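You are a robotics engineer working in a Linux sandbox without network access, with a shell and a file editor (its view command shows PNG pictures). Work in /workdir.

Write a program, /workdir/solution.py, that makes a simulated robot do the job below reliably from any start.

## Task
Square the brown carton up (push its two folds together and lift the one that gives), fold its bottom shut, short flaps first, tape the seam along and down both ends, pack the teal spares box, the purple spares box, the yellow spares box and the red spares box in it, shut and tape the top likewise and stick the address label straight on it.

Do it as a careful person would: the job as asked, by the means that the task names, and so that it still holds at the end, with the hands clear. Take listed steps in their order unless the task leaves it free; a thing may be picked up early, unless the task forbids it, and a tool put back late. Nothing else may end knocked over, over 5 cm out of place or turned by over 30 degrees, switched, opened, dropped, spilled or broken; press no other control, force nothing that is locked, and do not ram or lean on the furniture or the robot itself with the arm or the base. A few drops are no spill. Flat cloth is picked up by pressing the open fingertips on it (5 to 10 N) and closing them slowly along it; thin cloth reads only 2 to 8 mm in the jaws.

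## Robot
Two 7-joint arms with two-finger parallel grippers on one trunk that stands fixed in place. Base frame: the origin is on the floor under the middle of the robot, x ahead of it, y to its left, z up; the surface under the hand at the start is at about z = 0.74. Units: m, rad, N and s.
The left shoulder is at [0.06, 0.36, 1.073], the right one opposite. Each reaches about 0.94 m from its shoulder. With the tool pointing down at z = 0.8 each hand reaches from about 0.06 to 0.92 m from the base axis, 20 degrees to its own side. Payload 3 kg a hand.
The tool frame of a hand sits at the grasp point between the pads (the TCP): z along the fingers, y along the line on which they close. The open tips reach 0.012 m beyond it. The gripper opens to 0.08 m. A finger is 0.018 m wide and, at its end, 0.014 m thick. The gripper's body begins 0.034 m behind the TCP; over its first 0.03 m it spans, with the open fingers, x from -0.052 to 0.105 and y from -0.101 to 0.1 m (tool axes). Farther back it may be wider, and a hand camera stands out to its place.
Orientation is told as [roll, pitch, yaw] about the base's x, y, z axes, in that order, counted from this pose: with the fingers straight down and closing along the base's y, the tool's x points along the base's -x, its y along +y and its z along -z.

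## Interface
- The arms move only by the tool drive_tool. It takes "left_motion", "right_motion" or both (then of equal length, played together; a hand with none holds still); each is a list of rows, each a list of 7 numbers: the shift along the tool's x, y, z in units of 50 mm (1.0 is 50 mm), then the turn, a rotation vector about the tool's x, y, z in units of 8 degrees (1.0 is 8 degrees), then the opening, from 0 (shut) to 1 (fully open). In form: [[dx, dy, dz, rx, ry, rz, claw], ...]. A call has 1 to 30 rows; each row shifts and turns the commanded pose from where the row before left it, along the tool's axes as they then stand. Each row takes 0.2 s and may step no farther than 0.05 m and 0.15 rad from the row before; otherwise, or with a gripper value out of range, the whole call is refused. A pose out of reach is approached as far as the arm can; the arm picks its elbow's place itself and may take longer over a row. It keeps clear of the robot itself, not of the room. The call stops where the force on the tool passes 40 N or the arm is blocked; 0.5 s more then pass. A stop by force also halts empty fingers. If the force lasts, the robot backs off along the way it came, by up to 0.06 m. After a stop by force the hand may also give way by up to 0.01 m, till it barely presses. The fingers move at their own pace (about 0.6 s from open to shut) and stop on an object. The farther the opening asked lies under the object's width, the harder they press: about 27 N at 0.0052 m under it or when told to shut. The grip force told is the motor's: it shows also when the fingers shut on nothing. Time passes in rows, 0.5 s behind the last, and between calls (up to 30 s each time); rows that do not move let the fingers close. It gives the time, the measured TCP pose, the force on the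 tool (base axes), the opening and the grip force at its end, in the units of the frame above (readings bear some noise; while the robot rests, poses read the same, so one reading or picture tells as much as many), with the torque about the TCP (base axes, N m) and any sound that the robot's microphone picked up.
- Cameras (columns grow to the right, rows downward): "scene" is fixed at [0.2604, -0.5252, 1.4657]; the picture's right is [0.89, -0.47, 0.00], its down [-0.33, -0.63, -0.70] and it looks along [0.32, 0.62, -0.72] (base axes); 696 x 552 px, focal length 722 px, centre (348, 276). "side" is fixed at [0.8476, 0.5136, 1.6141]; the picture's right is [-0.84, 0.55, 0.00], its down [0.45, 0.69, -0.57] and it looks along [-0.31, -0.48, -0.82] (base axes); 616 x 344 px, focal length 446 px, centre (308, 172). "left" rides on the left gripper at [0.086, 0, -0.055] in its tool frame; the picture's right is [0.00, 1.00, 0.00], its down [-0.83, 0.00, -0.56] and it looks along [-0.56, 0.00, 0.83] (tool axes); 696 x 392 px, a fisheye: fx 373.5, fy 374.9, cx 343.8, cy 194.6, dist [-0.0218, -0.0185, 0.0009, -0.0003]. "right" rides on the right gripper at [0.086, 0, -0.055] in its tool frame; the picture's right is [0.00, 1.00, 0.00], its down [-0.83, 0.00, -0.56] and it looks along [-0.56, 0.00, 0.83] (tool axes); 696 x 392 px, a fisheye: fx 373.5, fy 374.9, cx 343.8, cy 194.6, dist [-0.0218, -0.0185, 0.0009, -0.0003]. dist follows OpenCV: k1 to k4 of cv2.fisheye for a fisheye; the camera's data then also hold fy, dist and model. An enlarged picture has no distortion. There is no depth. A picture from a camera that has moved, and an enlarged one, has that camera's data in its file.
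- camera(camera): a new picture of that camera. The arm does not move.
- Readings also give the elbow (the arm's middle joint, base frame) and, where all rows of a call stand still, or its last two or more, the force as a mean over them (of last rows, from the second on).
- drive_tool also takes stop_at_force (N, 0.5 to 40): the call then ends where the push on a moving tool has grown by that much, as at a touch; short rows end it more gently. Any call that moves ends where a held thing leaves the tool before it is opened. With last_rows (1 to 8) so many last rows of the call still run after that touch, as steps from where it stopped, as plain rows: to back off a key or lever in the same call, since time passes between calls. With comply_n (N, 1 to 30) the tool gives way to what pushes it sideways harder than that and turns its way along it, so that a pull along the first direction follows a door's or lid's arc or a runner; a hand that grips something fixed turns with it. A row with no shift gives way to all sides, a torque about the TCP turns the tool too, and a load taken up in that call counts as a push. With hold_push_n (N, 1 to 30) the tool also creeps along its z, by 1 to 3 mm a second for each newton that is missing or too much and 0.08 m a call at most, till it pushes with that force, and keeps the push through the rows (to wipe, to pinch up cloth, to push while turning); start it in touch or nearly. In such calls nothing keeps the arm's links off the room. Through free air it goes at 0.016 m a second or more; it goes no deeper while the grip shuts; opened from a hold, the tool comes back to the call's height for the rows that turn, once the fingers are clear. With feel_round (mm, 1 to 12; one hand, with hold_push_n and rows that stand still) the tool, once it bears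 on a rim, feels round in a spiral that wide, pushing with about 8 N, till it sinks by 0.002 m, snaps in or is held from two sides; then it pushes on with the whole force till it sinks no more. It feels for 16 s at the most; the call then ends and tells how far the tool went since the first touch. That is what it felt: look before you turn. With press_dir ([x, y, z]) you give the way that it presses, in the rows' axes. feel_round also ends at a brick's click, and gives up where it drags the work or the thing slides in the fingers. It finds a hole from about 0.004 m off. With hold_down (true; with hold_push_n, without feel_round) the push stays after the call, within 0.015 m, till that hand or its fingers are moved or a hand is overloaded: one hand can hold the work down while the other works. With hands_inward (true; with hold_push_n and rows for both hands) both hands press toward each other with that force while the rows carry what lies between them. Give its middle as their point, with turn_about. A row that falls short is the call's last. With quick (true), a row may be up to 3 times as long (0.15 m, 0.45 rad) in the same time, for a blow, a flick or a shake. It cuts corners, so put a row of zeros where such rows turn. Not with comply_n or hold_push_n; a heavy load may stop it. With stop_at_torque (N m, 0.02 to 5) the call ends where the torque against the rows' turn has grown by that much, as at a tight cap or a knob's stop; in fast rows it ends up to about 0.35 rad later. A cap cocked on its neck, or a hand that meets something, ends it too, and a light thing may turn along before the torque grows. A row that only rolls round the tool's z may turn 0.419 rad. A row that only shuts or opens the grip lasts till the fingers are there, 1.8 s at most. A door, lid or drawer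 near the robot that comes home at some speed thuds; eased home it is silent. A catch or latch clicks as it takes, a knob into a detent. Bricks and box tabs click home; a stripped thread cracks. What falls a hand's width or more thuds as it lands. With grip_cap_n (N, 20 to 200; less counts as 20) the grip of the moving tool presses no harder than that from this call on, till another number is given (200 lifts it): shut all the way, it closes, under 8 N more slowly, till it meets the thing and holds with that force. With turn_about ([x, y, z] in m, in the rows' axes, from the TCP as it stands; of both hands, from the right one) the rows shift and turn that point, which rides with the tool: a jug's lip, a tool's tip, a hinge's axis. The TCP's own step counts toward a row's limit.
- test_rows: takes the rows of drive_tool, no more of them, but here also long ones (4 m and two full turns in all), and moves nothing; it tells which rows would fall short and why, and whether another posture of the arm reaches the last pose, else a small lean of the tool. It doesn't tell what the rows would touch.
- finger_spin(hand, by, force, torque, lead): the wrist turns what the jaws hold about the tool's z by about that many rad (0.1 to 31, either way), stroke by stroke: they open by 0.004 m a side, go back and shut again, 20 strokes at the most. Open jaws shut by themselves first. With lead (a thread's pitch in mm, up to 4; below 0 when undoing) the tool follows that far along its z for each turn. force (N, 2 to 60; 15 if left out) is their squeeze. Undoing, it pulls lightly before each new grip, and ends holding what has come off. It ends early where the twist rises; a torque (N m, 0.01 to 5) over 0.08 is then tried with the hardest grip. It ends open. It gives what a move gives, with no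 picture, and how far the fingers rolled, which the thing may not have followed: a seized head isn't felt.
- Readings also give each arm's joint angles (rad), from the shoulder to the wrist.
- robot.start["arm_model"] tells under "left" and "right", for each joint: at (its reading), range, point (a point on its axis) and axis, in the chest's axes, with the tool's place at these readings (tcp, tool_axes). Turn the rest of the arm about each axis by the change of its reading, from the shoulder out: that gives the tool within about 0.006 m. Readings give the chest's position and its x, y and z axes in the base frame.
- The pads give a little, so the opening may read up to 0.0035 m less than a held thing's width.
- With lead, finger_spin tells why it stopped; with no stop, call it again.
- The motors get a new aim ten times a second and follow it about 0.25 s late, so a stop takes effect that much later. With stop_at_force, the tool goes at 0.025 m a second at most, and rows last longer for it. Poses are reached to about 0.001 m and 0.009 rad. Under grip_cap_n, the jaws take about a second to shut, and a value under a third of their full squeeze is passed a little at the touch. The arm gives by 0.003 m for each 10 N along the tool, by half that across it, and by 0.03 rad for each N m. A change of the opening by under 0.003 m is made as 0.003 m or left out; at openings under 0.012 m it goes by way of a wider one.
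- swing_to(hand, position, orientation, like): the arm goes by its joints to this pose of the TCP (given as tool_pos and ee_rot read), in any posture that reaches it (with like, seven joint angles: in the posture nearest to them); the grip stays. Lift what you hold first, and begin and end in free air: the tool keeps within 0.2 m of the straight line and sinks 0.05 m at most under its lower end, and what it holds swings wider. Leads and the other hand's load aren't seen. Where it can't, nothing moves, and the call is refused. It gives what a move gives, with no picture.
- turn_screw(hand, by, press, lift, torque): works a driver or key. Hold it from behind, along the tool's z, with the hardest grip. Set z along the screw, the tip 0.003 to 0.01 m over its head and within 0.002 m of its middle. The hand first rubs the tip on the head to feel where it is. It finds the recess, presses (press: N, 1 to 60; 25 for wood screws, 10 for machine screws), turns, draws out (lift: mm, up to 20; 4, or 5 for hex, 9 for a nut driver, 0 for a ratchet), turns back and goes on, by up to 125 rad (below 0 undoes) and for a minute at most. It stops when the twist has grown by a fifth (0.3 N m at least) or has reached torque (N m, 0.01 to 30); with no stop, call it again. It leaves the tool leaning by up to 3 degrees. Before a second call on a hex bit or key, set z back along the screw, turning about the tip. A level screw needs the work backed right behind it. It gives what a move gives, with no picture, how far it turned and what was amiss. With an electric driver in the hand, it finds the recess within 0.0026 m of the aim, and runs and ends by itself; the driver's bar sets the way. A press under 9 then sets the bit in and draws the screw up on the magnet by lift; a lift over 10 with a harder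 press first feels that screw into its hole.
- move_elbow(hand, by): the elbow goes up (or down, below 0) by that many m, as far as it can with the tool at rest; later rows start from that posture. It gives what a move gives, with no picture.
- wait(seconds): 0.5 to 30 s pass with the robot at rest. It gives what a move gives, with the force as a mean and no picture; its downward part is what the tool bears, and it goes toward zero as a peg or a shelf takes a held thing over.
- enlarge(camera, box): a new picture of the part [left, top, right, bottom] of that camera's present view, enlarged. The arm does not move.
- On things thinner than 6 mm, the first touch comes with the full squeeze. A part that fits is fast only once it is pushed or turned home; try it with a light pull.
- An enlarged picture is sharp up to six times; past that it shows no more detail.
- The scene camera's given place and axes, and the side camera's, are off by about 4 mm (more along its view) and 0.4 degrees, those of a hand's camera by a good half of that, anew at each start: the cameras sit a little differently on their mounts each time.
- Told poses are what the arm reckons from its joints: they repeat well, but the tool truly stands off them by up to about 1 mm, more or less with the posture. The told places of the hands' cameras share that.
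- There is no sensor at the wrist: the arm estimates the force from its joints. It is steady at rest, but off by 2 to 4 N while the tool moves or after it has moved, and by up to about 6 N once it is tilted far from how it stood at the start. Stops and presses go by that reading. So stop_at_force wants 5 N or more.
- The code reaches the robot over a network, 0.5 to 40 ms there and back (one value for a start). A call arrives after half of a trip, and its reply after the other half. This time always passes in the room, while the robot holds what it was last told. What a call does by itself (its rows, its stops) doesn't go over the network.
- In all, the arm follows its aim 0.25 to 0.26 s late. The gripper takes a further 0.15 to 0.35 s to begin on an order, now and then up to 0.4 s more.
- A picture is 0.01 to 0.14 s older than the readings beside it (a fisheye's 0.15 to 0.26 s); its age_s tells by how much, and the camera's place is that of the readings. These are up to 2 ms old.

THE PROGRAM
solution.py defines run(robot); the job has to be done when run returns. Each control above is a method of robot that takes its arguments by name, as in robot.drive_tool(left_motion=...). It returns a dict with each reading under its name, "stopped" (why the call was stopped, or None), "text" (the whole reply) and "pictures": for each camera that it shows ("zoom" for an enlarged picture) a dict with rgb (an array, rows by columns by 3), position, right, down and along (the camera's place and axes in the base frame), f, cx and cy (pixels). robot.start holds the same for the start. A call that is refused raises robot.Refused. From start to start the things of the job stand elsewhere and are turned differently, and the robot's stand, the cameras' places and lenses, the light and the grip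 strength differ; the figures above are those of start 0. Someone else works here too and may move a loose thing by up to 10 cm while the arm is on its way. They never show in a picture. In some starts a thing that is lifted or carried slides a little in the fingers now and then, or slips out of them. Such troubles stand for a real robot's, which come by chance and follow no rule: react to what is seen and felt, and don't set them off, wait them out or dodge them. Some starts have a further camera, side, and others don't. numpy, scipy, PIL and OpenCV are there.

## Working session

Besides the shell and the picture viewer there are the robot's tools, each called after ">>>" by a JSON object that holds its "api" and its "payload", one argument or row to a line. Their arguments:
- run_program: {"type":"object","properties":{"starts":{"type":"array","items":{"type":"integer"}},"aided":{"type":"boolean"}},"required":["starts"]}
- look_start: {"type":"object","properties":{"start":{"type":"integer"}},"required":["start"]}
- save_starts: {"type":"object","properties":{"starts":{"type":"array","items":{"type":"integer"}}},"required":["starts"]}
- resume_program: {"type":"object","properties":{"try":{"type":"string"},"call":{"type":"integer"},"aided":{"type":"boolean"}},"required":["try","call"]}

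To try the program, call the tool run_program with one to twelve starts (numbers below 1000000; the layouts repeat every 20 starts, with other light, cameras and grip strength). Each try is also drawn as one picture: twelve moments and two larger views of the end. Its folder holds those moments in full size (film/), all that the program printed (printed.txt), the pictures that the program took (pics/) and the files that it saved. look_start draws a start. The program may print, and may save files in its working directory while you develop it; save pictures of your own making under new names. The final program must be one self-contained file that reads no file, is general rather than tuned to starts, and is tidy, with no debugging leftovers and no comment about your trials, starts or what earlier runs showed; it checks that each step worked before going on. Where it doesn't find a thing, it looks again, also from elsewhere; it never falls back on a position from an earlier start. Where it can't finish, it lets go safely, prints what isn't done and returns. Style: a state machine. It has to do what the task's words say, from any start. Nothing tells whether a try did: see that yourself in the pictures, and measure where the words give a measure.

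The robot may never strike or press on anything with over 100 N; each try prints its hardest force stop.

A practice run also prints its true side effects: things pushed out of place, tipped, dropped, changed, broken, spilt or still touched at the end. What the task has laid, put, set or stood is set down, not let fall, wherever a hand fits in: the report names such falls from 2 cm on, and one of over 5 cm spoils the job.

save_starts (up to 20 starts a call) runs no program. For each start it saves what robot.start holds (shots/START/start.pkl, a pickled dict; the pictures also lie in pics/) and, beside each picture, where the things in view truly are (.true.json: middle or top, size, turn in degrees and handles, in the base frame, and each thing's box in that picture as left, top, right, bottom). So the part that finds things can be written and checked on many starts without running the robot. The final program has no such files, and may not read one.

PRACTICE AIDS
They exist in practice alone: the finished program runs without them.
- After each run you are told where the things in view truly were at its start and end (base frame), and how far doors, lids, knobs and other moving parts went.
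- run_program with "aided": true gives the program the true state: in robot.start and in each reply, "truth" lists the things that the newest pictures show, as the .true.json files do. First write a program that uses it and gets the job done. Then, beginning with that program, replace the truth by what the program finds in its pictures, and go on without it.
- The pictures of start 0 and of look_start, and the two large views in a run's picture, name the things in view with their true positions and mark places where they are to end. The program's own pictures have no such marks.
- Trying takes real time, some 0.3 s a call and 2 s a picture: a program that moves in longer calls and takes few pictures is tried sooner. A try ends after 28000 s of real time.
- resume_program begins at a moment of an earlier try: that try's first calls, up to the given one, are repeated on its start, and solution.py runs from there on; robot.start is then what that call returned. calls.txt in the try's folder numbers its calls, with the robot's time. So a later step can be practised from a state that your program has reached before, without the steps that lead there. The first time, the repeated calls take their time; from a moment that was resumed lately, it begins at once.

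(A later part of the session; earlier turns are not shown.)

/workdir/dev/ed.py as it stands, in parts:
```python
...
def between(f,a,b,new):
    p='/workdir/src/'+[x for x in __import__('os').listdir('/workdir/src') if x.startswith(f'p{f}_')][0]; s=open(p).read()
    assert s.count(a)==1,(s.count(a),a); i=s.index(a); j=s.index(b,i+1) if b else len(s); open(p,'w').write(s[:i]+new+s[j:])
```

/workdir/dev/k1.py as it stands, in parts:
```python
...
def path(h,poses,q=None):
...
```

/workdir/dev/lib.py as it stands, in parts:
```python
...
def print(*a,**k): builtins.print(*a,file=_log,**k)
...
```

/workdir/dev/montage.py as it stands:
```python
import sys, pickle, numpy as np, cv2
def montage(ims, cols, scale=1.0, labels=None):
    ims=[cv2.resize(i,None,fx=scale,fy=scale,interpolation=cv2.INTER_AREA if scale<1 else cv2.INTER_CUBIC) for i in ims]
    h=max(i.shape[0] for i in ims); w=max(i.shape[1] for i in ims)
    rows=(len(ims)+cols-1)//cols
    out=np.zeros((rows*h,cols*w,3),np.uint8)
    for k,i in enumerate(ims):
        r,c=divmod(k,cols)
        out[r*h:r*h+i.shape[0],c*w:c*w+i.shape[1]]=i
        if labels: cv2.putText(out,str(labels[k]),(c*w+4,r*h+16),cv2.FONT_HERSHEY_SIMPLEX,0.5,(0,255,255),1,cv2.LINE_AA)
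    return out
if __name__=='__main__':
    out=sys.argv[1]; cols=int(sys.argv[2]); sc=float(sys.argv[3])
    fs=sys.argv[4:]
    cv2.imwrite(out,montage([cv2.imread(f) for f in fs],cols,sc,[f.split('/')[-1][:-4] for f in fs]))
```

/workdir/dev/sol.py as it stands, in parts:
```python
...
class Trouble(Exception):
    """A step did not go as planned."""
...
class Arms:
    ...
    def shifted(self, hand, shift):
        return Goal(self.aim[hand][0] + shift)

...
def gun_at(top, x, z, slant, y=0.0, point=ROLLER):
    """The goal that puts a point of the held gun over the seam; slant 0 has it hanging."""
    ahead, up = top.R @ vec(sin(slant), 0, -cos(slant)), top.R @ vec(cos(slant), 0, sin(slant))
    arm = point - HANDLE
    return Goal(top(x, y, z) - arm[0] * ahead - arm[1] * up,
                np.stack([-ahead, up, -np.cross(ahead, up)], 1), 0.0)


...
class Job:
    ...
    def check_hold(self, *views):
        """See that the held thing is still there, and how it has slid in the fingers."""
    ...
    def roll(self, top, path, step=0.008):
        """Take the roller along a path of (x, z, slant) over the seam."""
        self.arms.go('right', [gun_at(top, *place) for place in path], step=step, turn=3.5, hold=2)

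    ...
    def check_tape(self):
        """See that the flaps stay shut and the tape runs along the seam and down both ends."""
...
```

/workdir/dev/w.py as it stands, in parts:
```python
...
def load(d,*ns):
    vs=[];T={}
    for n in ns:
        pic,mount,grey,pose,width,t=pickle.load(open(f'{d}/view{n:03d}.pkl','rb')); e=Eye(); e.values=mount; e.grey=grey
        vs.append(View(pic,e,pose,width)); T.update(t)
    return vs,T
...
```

```bash
cd /workdir; sed -n 421,900p src/p5_job.py
```

```text
    def spread(self):
        """Bend the long flaps outward, out of the way of the short ones."""
        carton = self.look_at_flaps((0, 0), (88, 20))
        arms, top = self.arms, carton.top
        first = np.clip(carton.flaps[2:].max(), 0, 35)
        self.come_to_carton(*pair(in_long_flap, top, first, 0.01, 0.05))
        angles = np.linspace(-10, -38 if carton.shut else -30, 3)
        arms.both([pair(in_long_flap, top, first, 0.012)]
                  + [pair(in_long_flap, top, angle) for angle in angles], step=0.01, hold=3)
        arms.both([pair(in_long_flap, top, -5, 0.004, above) for above in (0, 0.05)], step=0.02)
        return self.pack if carton.shut else self.fold_short

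    def fold_short(self):
        """Fold the short flaps in, well past level, so that they stay down."""
        carton = self.look_at_flaps((0, -12), (88, -12))
        if carton.flaps[2:].max() > -3:
            return self.spread
        arms, top = self.arms, carton.top
        self.come_to_carton(*pair(on_short_flap, top, 0, 0.012, 0.05))
        arms.both([pair(on_short_flap, top, 0, 0.012)], step=0.02)
        arms.both([pair(on_short_flap, top, a) for a in np.linspace(0, 156, 18)[1:]],
                  step=0.012, hold=2)
        arms.wait(25)
        arms.both([pair(on_short_flap, top, a) for a in np.linspace(156, 70, 10)[1:]], step=0.012)
        arms.both([pair(on_short_flap, top, 70, 0, 0.08)])
        return self.fold_long

    def fold_long(self):
        """Fold the long flaps down over the short ones."""
        carton = self.look_at_flaps((88, -12), (88, 50))
        if carton.flaps[2:].min() > 35:
            return self.tape
        if carton.flaps[:2].min() < 60 or carton.flaps[2:].max() > -3:
            return self.fold_short
        arms, top = self.arms, carton.top
        self.come_to_carton(*pair(on_long_flap, top, -20, 0.014, 0.05))
        arms.both([pair(on_long_flap, top, -20, 0.012)]
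                  + [pair(on_long_flap, top, a) for a in np.linspace(-20, 91, 16)],
                  step=0.012, hold=2)
        arms.wait(20)
        arms.both([pair(on_long_flap, top, 91, 0, 0.08)], step=0.01)
        return self.tape

    def tape(self):
        """Tape the seam from the far end to the near one while the left hand holds it shut."""
        carton = self.look_at_flaps((88, 50), (88, 85))
        if carton.flaps[2:].min() < 35:
            return self.fold_long
        self.done = 5 if carton.shut else 2
        arms, top = self.arms, carton.top.moved(z=SKIN)
        arms.rest(*HANDS)
        self.take_gun()
        waiting = gun_at(top, 0.06, 0.04, 10, y=-0.18)
        arms.move(viewpoint(top(0.04, -0.18, 0.1), 0.4, top.yaw - 90, 55),
                  [arms.shifted('right', 0.1 * UP), waiting], hold=1)
        views = self.shoot('left')
        self.check_hold(*views)
        arms.travel(left=Goal(top(-0.03, 0, 0.09), top.R @ ry(-10) @ DOWN, 0.7), hold=1)
        if not self.still_there(copy.deepcopy(carton), self.shoot('left')):
            raise Trouble('the carton has moved')
        arms.go('left', Goal(top(-0.03, 0, 0.05)))
        arms.go('left', Goal(top(-0.03, 0, 0.007)), step=0.006, hold=2)
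        self.tape_far_end(top)
        leaning_hand = top.R @ leaning(1, 27, -90)
        beside = top(0, 0.06) - leaning_hand @ FINGER_EDGE
        arms.go('left', [Goal(top(-0.05, 0, 0.05)), Goal(top(-0.04, 0.12, 0.08)),
                         Goal(beside + 0.03 * UP, leaning_hand, 1.0)])
        arms.go('left', Goal(beside - 0.008 * UP), step=0.008, hold=2)
        self.tape_near_end(top)
        arms.move(arms.shifted('left', 0.1 * UP), arms.shifted('right', 0.1 * UP))
        arms.go('right', tipped(self.gun, 65, top.origin[2] - TABLE + 0.04))
        self.put_down(self.gun)
        return self.check_tape

    def roll(self, top, path, step=0.008):
        """Take the roller along a path of (x, z, slant) over the seam."""
        self.arms.go('right', [gun_at(top, *place) for place in path], step=step, turn=3.5, hold=2)

    def tape_far_end(self, top):
        """Press the tape's end onto the far wall and roll up over the edge."""
        arms, r = self.arms, ROLLER_RADIUS
        wall, slant = HALF_LENGTH + SKIN, -8
        arms.go('right', [gun_at(top, 0.15, 0.03, 0, y=-0.05), gun_at(top, 0.15, -0.03, slant)])
        for depth in (0.001, 0.003, 0.005, 0.007, 0.009):
            self.roll(top, [(wall + r + 0.006, -0.02, slant), (wall + r + 0.006, -TAPE_LEG, slant)])
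            self.check_hold()
            arms.heard, x = '', wall + r - depth
            self.roll(top, [(x, -TAPE_LEG, slant)], step=0.004)
            self.roll(top, [(x, -0.03, slant)])
            self.roll(top, [(x, -0.015, slant)])
            self.roll(top, [(x, 0, slant)])
            if 'rip' in arms.heard:
                break
        else:
            raise Trouble('the tape does not stick to the far wall')
        self.roll(top, [(x - 0.002, 0.006, slant), (wall - 0.002, r - 0.002, slant),
                        (wall - 0.012, r - 0.003, slant), (wall - 0.025, r - 0.006, slant),
                        (0.07, r - 0.006, -5)])

    def tape_near_end(self, top):
        """Roll along the seam and down the near wall, and cut the tape there."""
        arms, r = self.arms, ROLLER_RADIUS
        wall, slant = -HALF_LENGTH - SKIN, 62
        self.check_hold()
        self.roll(top, [(0, r - 0.006, 15), (-0.06, r - 0.006, 42), (wall + 0.01, r - 0.006, slant)])
        self.check_hold()
        self.roll(top, [(wall - 0.004, r - 0.004, slant), (wall - 0.011, 0.005, slant),
                        (wall - r - 0.001, -0.004, slant)])
        self.roll(top, [(wall - r + 0.006, -0.008, slant)], step=0.004)
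        self.roll(top, [(wall - r + 0.006, -TAPE_LEG, slant)])
        self.roll(top, [(wall - r + 0.001, -TAPE_LEG, slant)])
        arms.heard = ''
        for depth in (-0.006, -0.003, 0.0, 0.002, 0.004, 0.006, 0.008):
            arms.go('right', gun_at(top, wall + depth, 0.026 - TAPE_LEG, 36, point=BLADE),
                    step=0.004, turn=3.5, hold=2)
            if 'snap' in arms.heard:
                break
        else:
            raise Trouble('the tape was not cut')
        arms.go('right', arms.shifted('right', -0.03 * top.R[:, 0]), step=0.01)

    def check_tape(self):
        """See that the flaps stay shut and the tape runs along the seam and down both ends."""
        carton = self.look_at_flaps((88, 85), (88, 50))
        if carton.flaps[2:].min() < 72:
            return self.tape
        top = carton.top.moved(z=SKIN)
        self.look(**{hand: viewpoint(top(s * 0.1, 0, -0.02), 0.3, top.yaw - s * 90 - 60, 35)
                     for hand, s in SIDE.items()})
        self.done = 6 if carton.shut else 3
        return self.stick_label if carton.shut else self.lay_down

    def lay_down(self):
        """Turn the carton onto its side."""
        frame = self.carton.frame
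        if self.look_at_carton(Carton(frame, False, False, 88, 85), Carton(frame, True, True)).lying:
            return self.set_upright
        self.turn_over(LAY_DOWN, self.stages(self.place)[1])
        return self.lay_down

    def set_upright(self):
        """Turn the carton onto its taped bottom."""
        frame = self.carton.frame
        if not self.look_at_carton(Carton(frame, True, True), Carton(frame, False, True)).lying:
            return self.spread
        self.turn_over(SET_UPRIGHT, Carton(self.place, lying=False, shut=True))
        return self.set_upright

    def pack(self):
        """Set the next box onto the lower of the two piles in the carton."""
        arms = self.arms
        if not self.boxes:
            self.done = 4
            return self.fold_short
        carton = self.look_at_flaps((0, -14))
        if carton.flaps[2:].max() > -6:
            return self.spread
        self.locate(*self.boxes)
        arms.rest('right')
        box, frame = self.boxes[0], carton.frame
        if best_grasp(box, True, [carton, *self.others(box)]) is None:
            self.make_room(body_points(carton))
            return self.pack
        self.take_box(box, True, [carton, *self.others(box)])
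        side = min(self.piles, key=self.piles.get)
        R = frame.R @ rz(side * 90) @ ry(PACKING_TILT) @ DOWN
        depth = max(self.piles[side] + box.size[2] - grip_depth(box, True) + 0.001, TABLE + 0.057)
        inside = Goal(at_height(frame(0, side * 0.021), depth), R, 0.0)
        arms.travel(left=inside._replace(p=at_height(inside.p, 1.0)), hold=1)
        self.check_hold()
        if abs(self.held.values[3]) > 9:
            raise Trouble(f'the {box.colour} box has slid in the fingers')
        arms.settle('left')
        arms.go('left', Goal(at_height(inside.p, 0.9)), step=0.02)
        arms.go('left', inside, step=0.008, hold=2, touch=12)
        if arms.pose('left')[0][2] > depth + 0.012:
            arms.go('left', Goal(at_height(inside.p, 1.0)), step=0.02)
            raise Trouble(f'the {box.colour} box does not go in')
        arms.go('left', Goal(grip=(box.size[1] + 0.012) / OPENING), hold=3)
        self.held = None
        arms.go('left', Goal(at_height(inside.p, 1.0)), step=0.02, hold=1)
        self.shoot('left')
        self.piles[side] += box.size[2]
        self.boxes.remove(box)
        return self.pack

    def stick_label(self):
        """Peel the label off its feeder, lay it beside the seam and press it on."""
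        arms, label = self.arms, self.label
        view = viewpoint(label.frame(z=FEEDER_HEIGHT), 0.24, label.frame.yaw, 15)
        if not self.find(label, self.look(left=view)):
            self.locate(label)
            raise Trouble('the label has moved')
        first, before, under, pinch = label_pinch(label)
        upright = pinching(label.frame.yaw, 90)
        arms.travel(left=Goal(first.p + 0.08 * UP, upright, first.grip))
        arms.go('left', first, hold=1)
        arms.settle('left')
        arms.go('left', [before, under], step=0.01, hold=2)
        arms.go('left', pinch, step=0.004, hold=2)
        arms.go('left', Goal(grip=0.0), hold=4)
        arms.go('left', [Goal(pinch.p + label.frame.R @ vec(x, 0, z)) for x, z in
                         ((0.005, 0.02), (0.022, 0.05), (0.04, 0.08), (0.04, 0.13))], step=0.008, hold=2)
        self.shoot('left')
        spot = self.carton.top.moved(y=LABEL_OFFSET, z=SKIN)
        arms.go('left', [Goal(arms.aim['left'][0] + vec(-0.03, 0, 0.06), upright),
                         Goal(spot(-0.01, 0, 0.16), pinching(spot.yaw, 90)),
                         Goal(spot(-0.005, 0, 0.12), pinching(spot.yaw, 45))], hold=2)
        self.shoot('left')
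        arms.go('left', [Goal(spot(x, 0, z), pinching(spot.yaw, steep)) for x, z, steep in
                         ((-0.005, 0.085, 45), (-0.015, 0.07, 45), (-0.026, 0.052, 46),
                          (-0.034, 0.038, 48))], step=0.005, hold=2)
        self.shoot('left')
        R = spot.R @ rx(10) @ ry(22) @ rz(170) @ DOWN
        touching = spot(0.046, 0, 0.009 * sin(22) + 0.014 * sin(10)) - TIP * R[:, 2]
        away = Goal(spot(0.13, -0.12, 0.13), rz(160) @ DOWN, 0.0)
        arms.travel(right=away)
        arms.go('right', [Goal(spot(0.1, 0, 0.06), R), Goal(touching + 0.02 * UP)], hold=1)
        arms.go('right', Goal(touching - 0.004 * UP), step=0.004, hold=2)
        arms.go('left', Goal(spot(-0.03, 0, 0.04), grip=0.15), hold=3)
        arms.go('left', Goal(spot(-0.065, 0, 0.045)), step=0.003, hold=2)
        arms.go('left', Goal(spot(-0.104, 0.02, 0.1)))
        arms.go('right', [Goal(spot(0.06, 0, 0.05)), away])
        arms.rest('right')
        arms.travel(left=Goal(spot(0.04, 0, 0.04), spot.R @ DOWN, 0.0))
        for x in (0.04, 0.0, -0.04):
            arms.go('left', [Goal(spot(x, 0, 0.03)), Goal(spot(x, 0, TIP - 0.004))], step=0.006, hold=2)
            arms.go('left', Goal(spot(x, 0, 0.04)), step=0.01)
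        return self.finish

    def finish(self):
        """See that the label sticks, and leave the gun where it was found."""
        top = self.carton.top
        self.look(left=viewpoint(top(), 0.3, top.yaw, 10))
        self.done = 7
        if self.parked:
            self.arms.rest('left')
            self.shift_gun(-self.parked)
        return None


def run(robot):
    Job(robot).run()
```

```bash
cd /workdir; cat dev/harness.py; cat dev/S dev/L dev/B dev/T; cat dev/gt.py; cat dev/ed.py; cat dev/m.py; cat dev/w.py
```

```text
"""dev wrapper: logging, truth comparison, checkpoints"""
import sys,os,pickle,time,builtins,traceback,json
sys.path.insert(0,'/workdir/dev')
import sol
from sol import *
np.set_printoptions(precision=4,suppress=True,linewidth=220)
LOG=open('log.txt','a',buffering=1)
def log(*a): builtins.print(*a,file=LOG)
sol.print=lambda *a: (log('!!',*a),builtins.print(*a))
def r(v,n=3): return str(np.round(v,n).tolist()).replace(', ',' ')
WATCH=(); WATCHCAM=('scene',)
def watch(s,rep):
    T=s.T; f=vec(*T['brown carton']['centre']); out=f"carton{r(f)} {T['brown carton']['yaw']}/{T['brown carton'].get('tilt')}"
    g=s.fresh.get('red tape gun')
    if g:
        R=Rotation.from_euler('xyz',rep['right_ee_rot']).as_matrix(); p=vec(*rep['right_tool_pos'])
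        out+=f" gun{r((vec(*g['centre'])-p)@R*1e3,0)} h{r((vec(*g['handles'][0])-p)@R*1e3,0)} w{rep['right_grip_width']} g{rep['right_gripper_force']} F{r(rep['right_force'],0)}"
    return out
class Spy:
    def __init__(s,robot,n=0): s._r=robot; s.start=robot.start; s.Refused=robot.Refused; s.n=n; s.T={}; s.fresh={}; s.t=robot.start['time']; s.calls=open('trace.txt','a',buffering=1); s.note(robot.start)
    def note(s,rep):
        if rep.get('truth'):
            s.fresh={t['name']:t for t in rep['truth']}; s.T.update(s.fresh)
    def __getattr__(s,name):
        def f(**kw):
            if LIMIT and s.n>=LIMIT: raise Stop()
            rep=getattr(s._r,name)(**kw); s.n+=1; s.note(rep); s.t=rep.get('time',s.t)
            if name!='camera':
                fr=[x for x in traceback.extract_stack() if x.filename.endswith('sol.py') and x.name not in('move','go','both','run','travel','<lambda>')]
                hs=[h for h in HANDS if h+'_motion' in kw or kw.get('hand')==h] or HANDS
                heard=[l[7:] for l in rep['text'].split('\n') if l.startswith('heard')]
                line=f"{s.n} {s.t:.0f}s {'>'.join(f'{x.name}:{x.lineno}' for x in fr[-2:])} "+' '.join(f"{h[0].upper()}{r(rep[h+'_tool_pos'])} F{r(rep[h+'_force'],1)} T{r(rep[h+'_wrist_torque'],2)} w{rep[h+'_grip_width']} g{rep[h+'_gripper_force']} q{r(rep[h+'_joint angles'],1)} el{r(rep[h+'_elbow'],2)}" for h in hs)+f" {heard or ''} {rep['stopped'] or ''}"
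                s.calls.write(line+'\n')
                odd=[x for x in heard if set(x.replace(',',' ').split())-{'rip'}]
                if rep['stopped'] or odd or 'out of reach' in rep['text']: log('   ',s.n,f"{fr[-1].name}:{fr[-1].lineno}",name,odd or '',(rep['stopped'] or '')[:100],[l[:150] for l in rep['text'].split('\n') if 'out of reach' in l] or '')
                if WATCH and fr[-1].name in WATCH:
                    for cam in WATCHCAM: q=s._r.camera(camera=cam); s.note(q)
                    s.n+=len(WATCHCAM); log('   W',s.n,fr[-1].name,watch(s,rep))
                if rep['left_elbow'][1]>0.45: log('    elbow',s.n,rep['left_elbow'])
            return rep
        return f
def name(t): return t.colour if isinstance(t,Box) else type(t).__name__+('' if not isinstance(t,Carton) else '/'+'SL'[t.lying]+'os'[t.shut])
def versus(t,T):
    try:
        if isinstance(t,FlatCarton): c=T['brown carton']; yaw=c['yaw']+90; P=vec(*c['centre'])+rz(yaw)@vec(0,-.08,0); per=360
        elif isinstance(t,Carton):
            f=vec(*T['brown carton']['centre']); k=T.get('brown carton back wall'); fl=' '.join(''.join(w[0] for w in n.split()[2:4])+f"={v['now']:.0f}" for n,v in T.items() if 'now' in v and 'carton' in n and abs(v['now'])>.5)
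            if k is None: return f" true front {r(f)} yaw {T['brown carton']['yaw']} {fl}"
            P=(f+k['centre'])/2; return f" err{r((t.values[:2]-P[:2])*1e3,1)} z{P[2]:.3f} yaw {T['brown carton']['yaw']} {fl}"
        elif isinstance(t,Box): c=T[t.colour+' spares box']; yaw=c['yaw']+90; P=vec(*c['centre']); per=90 if t.colour=='yellow' else 180
        elif isinstance(t,Label): c=T['address label']; yaw=c['yaw']+90; P=vec(*c['centre']); per=360
        elif isinstance(t,Gun): c=T['red tape gun']; yaw=c['yaw']; P=vec(*c['centre']); per=360
        else: return ''
        return f" err{r([*((t.values[:2]-P[:2])*1e3),wrap(t.values[2]-yaw,per)],1)}"
    except KeyError: return ''
def desc(t,T): return f"{name(t)}{r(t.values[:2])} {r(t.values[2:],0 if len(t.values)>3 else 1)} s{t.support:.2f}{versus(t,T)}"
class Stop(BaseException): pass
STATES=[n for n,f in vars(Job).items() if callable(f)]; STATES=STATES[STATES.index('survey'):]
class DevJob(Job):
    until=None
    def shoot(s,*hands):
        v=Job.shoot(s,*hands[:1]); s.T=dict(s.robot.fresh)
        for h in hands[1:]: v+=Job.shoot(s,h); s.T.update(s.robot.fresh)
        for i,(h,x) in enumerate(zip(hands,v)): pickle.dump((x.picture,s.eyes[h].values.copy(),s.eyes[h].grey,s.arms.pose(h),s.arms.width(h),s.T),open(f'view{s.robot.n-len(hands)+i+1:03d}.pkl','wb')) if SAVE else 0
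        return v
    def find(s,t,views):
        ok=Job.find(s,t,views); v=versus(t,s.T)
        if not ok or isinstance(t,Carton) or t.support<0.75: log('    ',s.robot.n,'find' if ok else 'MISS',desc(t,s.T if ok else {}))
        return ok
    def still_there(s,t,views):
        ok=Job.still_there(s,t,views); log('    ',s.robot.n,'near' if ok else 'MOVED',desc(t,s.T)); return ok
    def check_hold(s,*views):
        Job.check_hold(s,*views); h=s.held; e=''
        t=s.T.get('red tape gun' if isinstance(h.thing,Gun) else h.thing.colour+' spares box')
        if t:
            c=h.thing.frame(z=h.thing.size[2]/2) if isinstance(h.thing,Box) else h.thing.frame(0,0,.029)
            e=f"true{r(((vec(*t['centre'])-h.pose[0])@h.pose[1]-(c-h.grasp.p)@h.grasp.R)*1e3,0)} tilt{t.get('tilt')}"
        log('    ',s.robot.n,'SLID' if abs(h.values[3])>4 or h.support<.6 else 'held',name(h.thing),r(h.values*[1e3,1e3,1e3,1],1),f's{h.support:.2f}',e)
    def choose_place(s):
        p=Job.choose_place(s); log('     place',r(p.origin[:2]),*[r(e.values*[1e3,1e3,1e3,1,1,1],1) for e in s.eyes.values()],desc(s.leaflet,{})); return p
def wrapstate(n):
    def f(s,*a,**k):
        if not a and not k and sys._getframe(1).f_code.co_name=='run':
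            log(f'[{s.robot.n}|{s.robot.t:.0f}s] {n}')
            d={k:v for k,v in vars(s).items() if k not in('robot','arms','survey')}; pickle.dump((n,d,s.arms.aim,s.arms.grip),open(f'ck{s.robot.n:03d}.pkl','wb'))
            if n==s.until: raise Stop()
        return getattr(Job,n)(s,*a,**k)
    f.__name__=n; return f
for n in STATES: setattr(DevJob,n,wrapstate(n))
SAVE=True
def main(robot,ck=None,until=None,state=None,watch=(),cams=('scene',),limit=None):
    global WATCH,WATCHCAM,LIMIT; WATCH=watch; WATCHCAM=cams; LIMIT=limit
    n=int(ck[-7:-4]) if ck else 0
    job=DevJob(Spy(robot,n)); job.until=until
    if ck:
        st,d,job.arms.aim,job.arms.grip=pickle.load(open(ck,'rb')); vars(job).update(d); job.survey=getattr(job,state or st)
    try: job.run()
    except Stop: pass
    except Exception: log(traceback.format_exc()); raise
    log('END done',job.done,{k:v for k,v in job.visits.items() if v>2},f'{job.robot.t:.0f}s')
#!/bin/bash
# S [args of harness.main]: build and install the dev stub
cd /workdir; python3 src/build.py; python3 -m pyflakes dev/sol.py 2>/dev/null
cat > solution.py <<EOT
import sys; sys.path.insert(0,'/workdir/dev')
import harness
def run(robot): harness.main(robot,$1)
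EOT
python3 -c "import sys; sys.path.insert(0,'dev'); import sol"
#!/bin/bash
n=${1:-$(ls /workdir/runs | tail -1 | cut -c1-3)}; n=$(printf %03d $((10#$n)))
for d in /workdir/runs/${n}_*; do echo "== $d"; cat $d/log.txt; done
#!/bin/bash
# brief log of the last N runs: troubles, misses, odd finds
cd /workdir; for d in $(ls -d runs/* | tail -${1:-1}); do echo "== $d $(grep -c . $d/trace.txt)"; awk '/^\[/{st=$0;next} /MISS (Carton\/So|Flat)/&&st~/stand_up/{next} /!!|END|MISS|MOVED|stopped|reach|elbow|Trace|Error|\[.[a-r]|\[.[t-z]|SLID/{ if(st!=last){printf "%s\n",st;last=st}; print substr($0,1,170)}' $d/log.txt | head -${2:-25}; done
#!/bin/bash
# T run start from to [q]: trace lines
cd /workdir; awk -v a=$3 -v b=$4 '$1>=a&&$1<=b' runs/$(printf %03d $1)_start$2/trace.txt | if [ -z "$5" ]; then sed -E 's/ q\[[^]]*\] el\[[^]]*\]//g'; else sed -E 's/F\[[^]]*\] T\[[^]]*\] //g'; fi | sed -E 's/^([0-9]+) [0-9]+s ([a-z_]+:[0-9]+>)?/\1 /; s/0\././g' | cut -c1-200
import sys,re,glob,numpy as np
d=glob.glob(f'/workdir/runs/{int(sys.argv[1]):03d}_start{sys.argv[2]}')[0]; a=np.radians(27); X=np.array([np.cos(a),np.sin(a),0]); Y=np.array([-np.sin(a),np.cos(a),0])
out=[]
for l in open(d+'/trace.txt'):
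    if not re.search(r'roll:|tape_near_end:\d+ |tape_far_end:\d+ ',l): 
        if out and out[-1]!='\n': out.append('\n') if 'tape:' not in l else 0
        continue
    m=re.search(r'R\[(.*?)\] F\[(.*?)\] T\[(.*?)\] w(\S+)',l); F,T=(np.array(m[i].split(),float) for i in (2,3))
    out.append(f"{l.split()[0]}:{F@X:.0f},{F[2]:.0f},{T@Y:.2f},{float(m[4])*1e3:.1f}{'S' if 'snap' in l else ''}")
print(d[-12:],' '.join(out))
def sub(f,*pairs):
    p='/workdir/src/'+[x for x in __import__('os').listdir('/workdir/src') if x.startswith(f'p{f}_')][0]; s=open(p).read()
    for a,b in zip(pairs[::2],pairs[1::2]):
        assert s.count(a)==1,(s.count(a),a); s=s.replace(a,b)
    open(p,'w').write(s)
def between(f,a,b,new):
    p='/workdir/src/'+[x for x in __import__('os').listdir('/workdir/src') if x.startswith(f'p{f}_')][0]; s=open(p).read()
    assert s.count(a)==1,(s.count(a),a); i=s.index(a); j=s.index(b,i+1) if b else len(s); open(p,'w').write(s[:i]+new+s[j:])
import sys,glob,cv2,argparse,json
sys.path.insert(0,'/workdir/dev')
from montage import montage
ap=argparse.ArgumentParser(); ap.add_argument('run'); ap.add_argument('pat',nargs='*',default=['*']); ap.add_argument('-c',type=int,default=3); ap.add_argument('-s',type=float,default=0.7); ap.add_argument('-a',type=int,default=0); ap.add_argument('-b',type=int,default=None); ap.add_argument('-d',default='pics'); ap.add_argument('-o',default='m')
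a=ap.parse_args()
d=sorted(glob.glob('/workdir/runs/*'))[-1] if a.run=='L' else glob.glob(f'/workdir/runs/{int(a.run):03d}_*')[0]
fs=sorted(set(f for p in a.pat for f in glob.glob(f'{d}/{a.d}/*{p}*') if f.endswith(('.png','.jpg')) and not f.split('/')[-1].startswith('000_')))[a.a:a.b]
def rd(f):
    i=cv2.imread(f)
    try:
        if json.load(open(f[:-4]+'.json'))['down'][2]>0: i=i[::-1,::-1].copy()
    except Exception: pass
    return i
cv2.imwrite(f'/workdir/v/{a.o}.png',montage([rd(f) for f in fs],min(a.c,len(fs)),a.s,[f.split('/')[-1][:-4] for f in fs])); print(d,len(fs))
"""offline helpers: load saved views of a run"""
import sys,pickle,glob,time; sys.path.insert(0,'/workdir/dev')
from sol import *
np.set_printoptions(precision=4,suppress=True,linewidth=200)
def rundir(run,start=None): return sorted(glob.glob(f'/workdir/runs/{int(run):03d}_start{start if start is not None else "*"}'))[0]
def load(d,*ns):
    vs=[];T={}
    for n in ns:
        pic,mount,grey,pose,width,t=pickle.load(open(f'{d}/view{n:03d}.pkl','rb')); e=Eye(); e.values=mount; e.grey=grey
        vs.append(View(pic,e,pose,width)); T.update(t)
    return vs,T
def draw(v,things,k=1.5,flip=True):
    im=cv2.resize(v.picture['rgb'][...,::-1],None,fx=k,fy=k,interpolation=cv2.INTER_CUBIC); im[cv2.resize(v.open,im.shape[1::-1])<.5]//=2
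    for t in things:
        for j in range(len(t.parts())):
            o=Outline(t,j,v,3)
            for a in getattr(o,'missing',[]): cv2.circle(im,tuple(np.round((a+.5)*k-.5).astype(int)),1,(255,0,255),-1)
            if len(o.edge):
                for a,e in zip(o.pixels(),o.errors()): cv2.circle(im,tuple(np.round((a+.5)*k-.5).astype(int)),1,(0,255,0) if abs(e)<1 else (0,0,255) if e>0 else (255,0,0),-1)
    return im[::-1,::-1].copy() if flip and v.picture['down'][2]>0 else im
def save(ims,cols=2,name='m'):
    while len(ims)%cols: ims.append(ims[0]*0)
    cv2.imwrite(f'/workdir/v/{name}.png',np.vstack([np.hstack(ims[i:i+cols]) for i in range(0,len(ims),cols)]))
def ck(d,n): return pickle.load(open(f'{d}/ck{n:03d}.pkl','rb'))[1]
_oi=Outline.__init__
def draw2(v,things,k=2,box=None):
    im=cv2.resize(v.picture['rgb'][...,::-1],None,fx=k,fy=k,interpolation=cv2.INTER_CUBIC); im[cv2.resize(v.open,im.shape[1::-1])<.5]//=2
    for t in things:
        for c,f in t.parts():
            m=cv2.resize(v.cover(t.frame.to_base(f)),im.shape[1::-1],interpolation=cv2.INTER_LINEAR)>.5
            cs,_=cv2.findContours(m.astype(np.uint8),cv2.RETR_LIST,cv2.CHAIN_APPROX_NONE)
            for q in cs:
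                for p in q[::4,0]: im[p[1],p[0]]=(0,255,0)
    if box is not None:
        c=(v.project(box[0])*k).astype(int); h=box[1]; im=cv2.copyMakeBorder(im,h,h,h,h,0)[c[1]:c[1]+2*h,c[0]:c[0]+2*h]
    return im[::-1,::-1].copy() if v.picture['down'][2]>0 else im
```

```bash
cd /workdir; python3 dev/gt.py 083 9 2>&1 | tail -40; cat runs/083_start9/log.txt | tail -30; ls runs | tail; df -h /workdir | tail -1
```

```text
s/083_start9 139:-1,-4,-0.05,22.0 140:-1,-5,0.05,22.0 142:2,-5,-0.35,22.0 143:3,-7,-0.52,22.0 144:2,-6,-0.47,22.0 145:1,-6,-0.16,22.0 146:-2,-4,-0.11,22.0 148:4,-4,-0.60,22.0 149:3,-7,-0.61,22.0 150:2,-7,-0.60,22.0 151:4,-6,-0.30,22.0 152:1,-4,0.07,22.0 154:4,-7,-0.49,22.0 155:5,-8,-0.54,22.0 156:3,-9,-0.66,22.0 157:3,-7,-0.70,22.0 158:0,-5,0.02,22.0 160:4,-5,-0.80,22.2 161:4,-6,-0.57,22.2 162:3,-9,-0.65,22.2 163:2,-6,-0.53,22.2 164:-1,-3,-0.10,22.0 166:5,-5,-0.51,22.4 167:2,-6,-0.56,22.4 168:3,-7,-0.58,22.4 169:3,-5,-0.47,22.4 170:6,-2,-0.91,27.4S 174:1,-0,-0.30,26.8 175:0,-4,-0.03,22.2 177:1,0,-0.53,22.0 178:-2,-1,-0.32,22.0 179:-3,17,-1.59,22.8 180:1,12,-1.59,23.2 181:0,-4,0.02,22.8 182:-2,-2,0.33,22.8 183:-2,-1,0.40,22.8 184:-1,-3,0.34,22.8 185:-3,-2,0.31,22.8 186:-5,-3,0.38,22.8 187:-5,-3,0.30,22.8 

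[117|303s] tape
     120 find Carton/So[0.483 -0.174] [29.0 4.0 88.0 88.0 51.0 53.0] s0.96 err[-0.2 -1.7] z0.871 yaw -152.0 fb=50 bb=52 rb=89 lb=96 bw=92 lw=88 rw=88 bt=1
     120 find Carton/So[0.483 -0.174] [28.0 4.0 88.0 88.0 85.0 86.0] s0.83 err[-0.3 -1.8] z0.871 yaw -152.0 fb=50 bb=52 rb=89 lb=96 bw=92 lw=88 rw=88 bt=1
     126 near Gun[0.544 -0.453] [13.9] s0.93 err[-2.2 0.9 0.9]
     130 held Gun [0.0 1.3 -0.7 -1.3] s0.82 true[-2.0 -0.0 1.0] tilt0
     134 held Gun [0.1 0.7 1.8 0.6] s0.63 true[-1.0 1.0 1.0] tilt90
     136 near Carton/So[0.484 -0.173] [28.0 2.0 88.0 87.0 53.0 55.0] s0.92 err[0.8 -0.5] z0.871 yaw -152.0 bb=52 fb=50 rb=89 lb=96 rw=88 bw=92 lw=88
     141 held Gun [0.0 0.6 1.5 0.5] s0.95 true[-1.0 0.0 1.0] tilt90
     147 held Gun [0.0 0.5 1.3 0.4] s0.95 true[-0.0 0.0 1.0] tilt90
     153 held Gun [0.0 0.5 1.2 0.2] s0.94 true[-2.0 1.0 1.0] tilt90
     159 held Gun [0.0 0.5 1.3 0.2] s0.95 true[-1.0 0.0 1.0] tilt90
     165 held Gun [0.0 0.6 1.5 0.1] s0.93 true[-2.0 -0.0 1.0] tilt90
    170 roll:1584 drive_tool ['snap, rip']  
     173 held Gun [-0.0 0.6 0.4 -0.9] s0.87 true[-8.0 1.0 1.0] tilt90
     176 SLID Gun [-0.0 1.8 1.0 -19.3] s0.91 true[-10.0 -1.0 -17.0] tilt80
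!! tape: the tape was not cut
     192 SLID Gun [-0.0 2.5 1.8 -23.5] s0.03 true[-6.0 -0.0 30.0] tilt94
    193 put_down:1266 drive_tool  stopped in row 14 (right hand): the held thing left the tool; the commanded pose is now the measured 
!! letting go: stopped in row 14 (right hand): the held thing left the tool; the commanded pose is now the measured one
!! letting go: the right hand has lost what it held
[201|457s] tape
     204 find Carton/So[0.408 -0.149] [24.0 2.0 88.0 91.0 54.0 54.0] s0.98 err[-0.7 -1.0] z0.871 yaw -157.0 fb=54 bb=53 lb=96 lw=89 rb=88 bw=91 rw=89
     204 find Carton/So[0.408 -0.149] [24.0 2.0 88.0 88.0 54.0 86.0] s0.90 err[-0.7 -1.0] z0.871 yaw -157.0 fb=54 bb=53 lb=96 lw=89 rb=88 bw=91 rw=89
     208 MISS Gun[0.544 -0.453] [13.9] s0.17
     214 MISS Gun[0.544 -0.453] [13.9] s0.21
     220 MISS Gun[0.544 -0.453] [13.9] s0.55
     226 MISS Gun[0.544 -0.453] [13.9] s0.23
!! tape: not found: Gun
!! Not done: tape its bottom, pack the boxes, fold its top shut, tape its top, stick the label on
END done 2 {('tape', 0, 4): 4} 502s
079_start2
079_start3
079_start4
079_start9
080_start9
081_start0
081_start9
082_start0
082_start9
083_start9
/dev/vda        252G  3.2G   79G   4% /
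```

```bash
cd /workdir; ls runs/083_start9/pics | head -60; cat runs/083_start9/pics/*126*.true.json 2>/dev/null | head -c 2500; ls shots/9/pics 2>/dev/null
```

```text
145_left.json
145_left.png
146_right.json
146_right.png
151_right.json
151_right.png
153_right.json
153_right.png
158_right.json
158_right.png
161_left.json
161_left.png
162_right.json
162_right.png
164_left.json
164_left.png
170_right.json
170_right.png
176_right.json
176_right.png
183_right.json
183_right.png
189_right.json
189_right.png
195_right.json
195_right.png
204_right.json
204_right.png
208_right.json
208_right.png
225_right.json
225_right.png
237_left.json
237_left.png
238_right.json
238_right.png
242_right.json
242_right.png
244_left.json
244_left.png
245_right.json
245_right.png
247_left.json
247_left.png
248_right.json
248_right.png
251_left.json
251_left.png
252_right.json
252_right.png
254_left.json
254_left.png
255_right.json
255_right.png
257_left.json
257_left.png
258_right.json
258_right.png
260_left.json
260_left.png
000_left.json
000_left.png
000_left.true.json
000_right.json
000_right.png
000_right.true.json
000_scene.json
000_scene.png
000_scene.true.json
000_side.json
000_side.png
000_side.true.json
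```

View /workdir/start0/pics/000_scene.png

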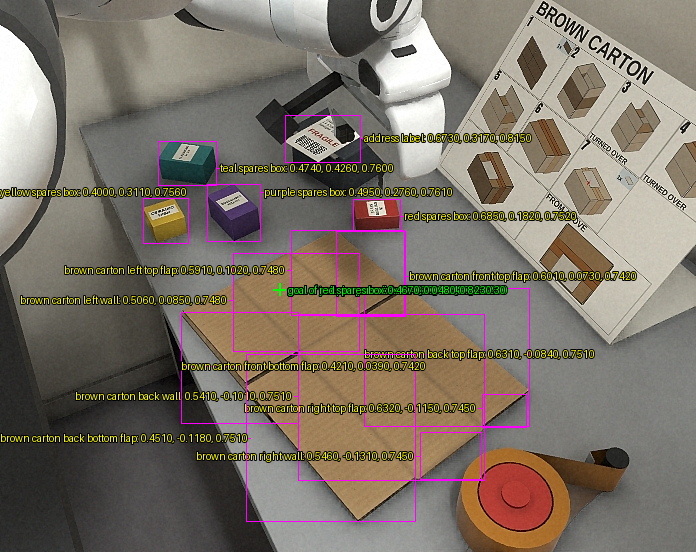

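```bash
cd /workdir; python3 dev/m.py 83 151_right 153_right 158_right 161_left 162_right 170_right -c 2 -s 1.0; python3 - <<'E'
import json
d=json.load(open('/workdir/shots/9/pics/000_scene.true.json'))
for t in (d if isinstance(d,list) else d.get('things',d)):
    if 'gun' in t['name'] or 'tape' in t['name']: print(t)
E
```

```text
/workdir/runs/083_start9 6
```

View /workdir/v/m.png

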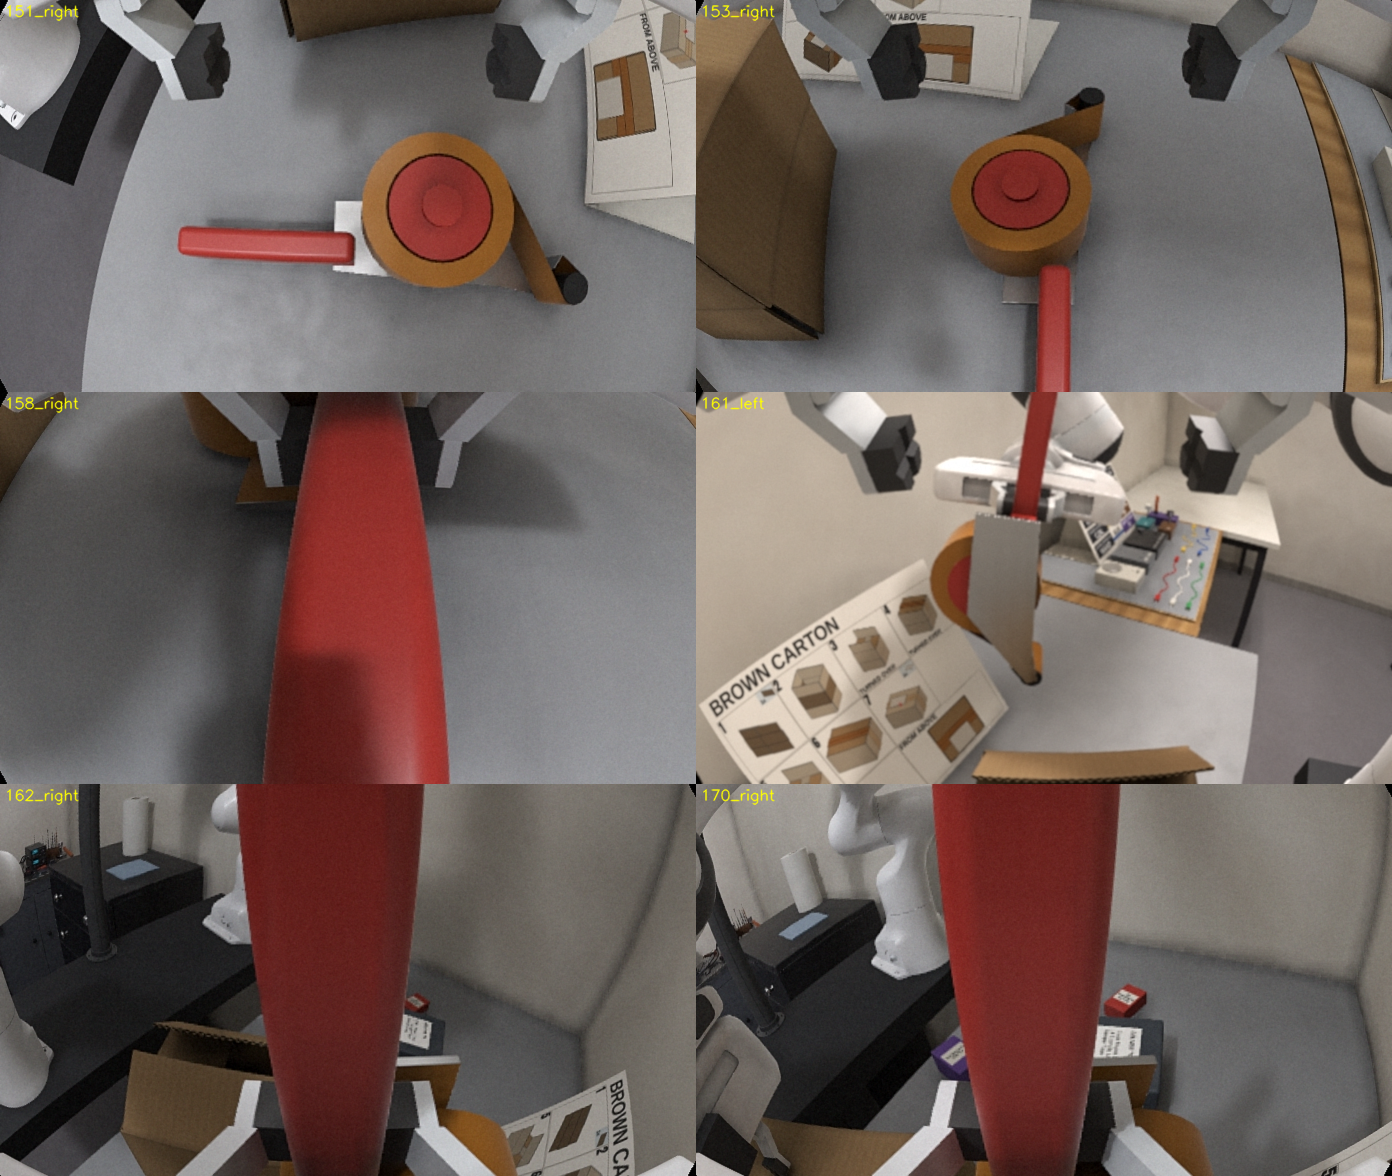

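```bash
cd /workdir; python3 dev/gt.py 82 0; python3 dev/gt.py 79 3;python3 dev/gt.py 79 4; python3 dev/gt.py 82 9; grep -h -o ' g[0-9.]* q' runs/082_start0/trace.txt | sort | uniq -c | sort -rn | head -5; dev/T 83 9 126 140; dev/T 83 9 165 172
```

```text
s/082_start0 185:1,-8,0.26,21.9 186:1,-8,0.21,21.9 188:5,-8,-0.46,21.9 189:6,-8,-0.65,22.1 190:5,-6,-0.41,22.1 191:3,4,0.59,22.1 195:2,0,-0.45,23.0 196:2,-5,-0.11,22.5 198:0,-8,0.47,21.9 199:-5,-7,1.06,22.3 200:-4,-6,1.00,22.3 201:1,-6,0.50,22.3 202:0,-9,0.31,22.3 203:1,-9,0.31,22.3 204:1,-9,0.33,22.3 205:1,-9,0.31,22.3 206:-2,-9,0.63,22.3S 207:2,-8,0.32,22.3 

s/079_start3 152:-4,-6,-0.33,22.0 153:-4,-6,-0.41,22.0 154:-0,-7,-1.03,22.0 155:0,-7,-1.33,22.0 156:1,-6,-1.00,22.0 157:-3,6,0.05,22.0 160:-2,6,-1.71,22.3 161:-5,-2,-0.98,22.1 162:-5,-6,-0.19,22.0 163:-10,-6,0.34,22.0 164:-10,-6,0.22,22.0 165:-4,-7,-0.33,22.0 166:-5,-7,-0.19,22.0 167:-5,-6,-0.13,22.0 168:-6,-8,-0.15,22.0 169:-7,-6,0.21,22.0S 170:-3,-7,-0.22,22.0 
 406:-5,-7,-0.52,22.0 407:-5,-8,-0.48,22.0 408:-4,-7,-0.52,22.0 409:-1,-7,-1.16,22.0 410:-0,-7,-1.35,22.0 411:-2,-4,-0.84,22.0 412:-4,1,-0.07,22.0 415:-2,6,-1.65,22.0 416:-4,-3,-0.76,22.0 417:-8,-7,0.05,22.0 418:-13,-6,0.64,22.0 419:-11,-6,0.54,22.0 420:-6,-7,-0.10,22.0 421:-4,-7,-0.27,22.0 422:-4,-6,-0.22,22.0 423:-9,-6,0.08,22.0S 424:-4,-6,-0.34,22.0 

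s/079_start4 140:-1,-5,0.14,21.9 141:-1,-5,0.12,21.9 142:2,-5,-0.29,21.9 143:4,-5,-0.73,22.1 144:3,-6,-0.49,22.1 145:-1,8,0.53,21.9 148:-1,5,-0.60,22.8 149:-1,-2,-0.19,22.3 150:-0,-5,0.35,21.9 151:-7,-5,1.08,22.1 152:-7,-4,0.79,22.1 153:-2,-5,0.30,22.1 154:-2,-6,0.23,22.1 155:-1,-6,0.32,22.1 156:-2,-6,0.27,22.1 157:-3,-5,0.49,22.1 158:-5,-4,0.68,22.1S 159:-1,-5,0.24,22.1 
 362:-3,-5,0.24,21.9 363:-1,-5,0.17,21.9 364:1,-6,-0.17,21.9 365:4,-6,-0.75,22.1 366:1,-5,-0.54,22.1 367:1,9,0.54,21.9 370:-1,0,-0.25,23.7 371:-2,-2,-0.17,22.3 372:-1,-4,0.48,21.9 373:-7,-4,0.90,22.1 374:-6,-4,1.10,22.1S 375:-0,-5,0.40,22.1 376:-2,-5,0.39,22.1 377:-2,-5,0.30,22.1 378:-2,-5,0.31,22.1 379:-4,-5,0.60,22.1S 380:-0,-6,0.40,22.1 

s/082_start9 139:-0,-2,-0.21,22.0 140:1,-4,-0.07,22.0 142:5,-6,-0.21,22.0 143:5,-6,-0.54,22.2 144:5,-6,-0.63,22.6 145:6,-5,-0.71,23.0 146:7,-4,-0.66,23.2 

     80  g0.1 q
     62  g0.0 q
      8  g27.1 q
      7  g0.2 q
      6  g26.9 q
127 pick_up:1238 R[.51 -.479 .839] F[.2 1.1 -.1] T[-.08 .13 .46] w.0558 g.0  
128 pick_up:1239 R[.51 -.479 .77] F[-1.6 .3 -.5] T[-.1 -.23 .53] w.0558 g.1  
129 pick_up:1241 R[.51 -.479 .77] F[-1.6 .5 1.8] T[-.05 -.1 .41] w.022 g2.9  
131 pick_up:1247 R[.509 -.479 .977] F[-3.9 .5 -7.4] T[-.26 .15 .47] w.022 g2.9  
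132 tape:1561 L[.495 -.116 1.239] F[-.7 .2 -.1] T[.06 -.04 .06] w.08 g.2 R[.623 -.304 1.149] F[-1.1 -.5 -5.2] T[-.05 -.16 -.15] w.022 g21.2  
135 tape:1565 L[.456 -.189 1.011] F[.6 -1.3 .4] T[.06 .02 .02] w.056 g.0  
137 tape:1568 L[.456 -.19 .974] F[.5 -.1 3.1] T[-.04 .0 .04] w.056 g.3  
138 tape:1569 L[.456 -.19 .937] F[.6 -.2 13.3] T[.03 -.07 .13] w.0544 g.1  
139 tape_far_end:1590 R[.666 -.076 1.069] F[-1.9 .9 -4.0] T[-.07 -.09 -.24] w.022 g21.3  
140 roll:1584 R[.651 -.083 1.053] F[-.8 .2 -4.8] T[.03 .07 .0] w.022 g21.3  
166 roll:1584 R[.639 -.09 1.054] F[4.3 2.8 -5.1] T[.42 -.36 -.03] w.0224 g21.2 ['rip'] 
167 roll:1584 R[.639 -.09 1.069] F[.8 1.8 -6.0] T[.4 -.42 -.57] w.0224 g21.3  
168 roll:1584 R[.639 -.09 1.084] F[1.5 2.6 -7.4] T[.43 -.43 -.24] w.0224 g2.9  
169 roll:1584 R[.639 -.09 1.099] F[2.0 2.7 -5.4] T[.24 -.4 -.24] w.0224 g21.4  
170 roll:1584 R[.59 -.116 1.109] F[5.0 4.2 -2.4] T[.42 -.81 .04] w.0274 g2.6 ['snap, rip'] 
171 tape:1573 L[.454 -.124 .968] F[.4 1.0 2.7] T[-.05 -.05 -.14] w.08 g.1 ['rip'] 
172 tape:1575 L[.455 -.125 .938] F[.6 2.0 21.6] T[.14 .2 -.04] w.08 g.1  
```

```bash
cd /workdir; python3 - <<'E'
import sys; sys.path.insert(0,'dev')
from ed import *
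between(5,"    def roll(self, top, path","    def check_tape(self):",'''    def roll(self, top, path, step=0.008):
        """Take the roller along a path of (x, z, slant); count the rips of tape that unwinds."""
        self.arms.heard = ''
        self.arms.go('right', [gun_at(top, *place) for place in path], step=step, turn=3.5, hold=2)
        return self.arms.heard.count('rip')

    def tape_far_end(self, top):
        """Press the tape's end onto the far wall and roll up over the edge."""
        arms, r = self.arms, ROLLER_RADIUS
        wall, slant = HALF_LENGTH + SKIN, -8
        arms.go('right', [gun_at(top, 0.15, 0.03, 0, y=-0.05), gun_at(top, 0.15, -0.03, slant)])
        self.roll(top, [(wall + r + 0.006, -TAPE_LEG, slant)])
        for depth in (0.007, 0.009, 0.011, 0.013, 0.015):
            if self.roll(top, [(wall + r - depth, -TAPE_LEG, slant)], step=0.004):
                break
        x = wall + r - depth - 0.001
        self.roll(top, [(x, -TAPE_LEG, slant), (x, 0.004, slant)])
        self.roll(top, [(x, r + 0.002, slant)], step=0.004)
        self.roll(top, [(wall - 0.012, r + 0.002, slant)], step=0.004)
        self.roll(top, [(wall - 0.014, r - 0.004, slant)], step=0.004)
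        self.roll(top, [(0.07, r - 0.005, -5)])

    def tape_near_end(self, top):
        """Roll along the seam and down the near wall, and cut the tape there."""
        arms, r = self.arms, ROLLER_RADIUS
        wall, slant = -HALF_LENGTH - SKIN, 70
        self.check_hold()
        self.roll(top, [(0, r - 0.006, 0)])
        self.roll(top, [(-0.06, r - 0.005, 3)])
        self.roll(top, [(wall + 0.006, r - 0.004, 5)])
        self.roll(top, [(wall + 0.006, r - 0.001, 15), (wall + 0.006, r - 0.001, slant)])
        self.check_hold()
        self.roll(top, [(wall - 0.004, r - 0.001, slant), (wall - 0.011, 0.007, slant),
                        (wall - r - 0.001, -0.004, slant)])
        self.roll(top, [(wall - r + 0.005, -0.008, slant)], step=0.004)
        self.roll(top, [(wall - r + 0.005, -TAPE_LEG, slant)])
        self.roll(top, [(wall - r + 0.001, -TAPE_LEG, slant)])
        arms.heard = ''
        for depth in (-0.006, -0.003, 0.0, 0.002, 0.004, 0.006, 0.008):
            arms.go('right', gun_at(top, wall + depth, 0.026 - TAPE_LEG, 36, point=BLADE),
                    step=0.004, turn=3.5, hold=2)
            if 'snap' in arms.heard:
                break
        else:
            raise Trouble('the tape was not cut')
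        arms.go('right', arms.shifted('right', -0.03 * top.R[:, 0]), step=0.01)

''')
E
python3 - <<'E'
s=open('/workdir/dev/gt.py').read()
s=s.replace("{'S' if 'snap' in l else ''}","{'S' if 'snap' in l else ''}{'r'*l.split('] [')[-1].count('rip') if 'rip' in l.split('el[')[-1] else ''}")
open('/workdir/dev/gt.py','w').write(s)
E
dev/S "ck='/workdir/runs/082_start9/ck117.pkl',until='lay_down'"
```

```text
(no output)
```

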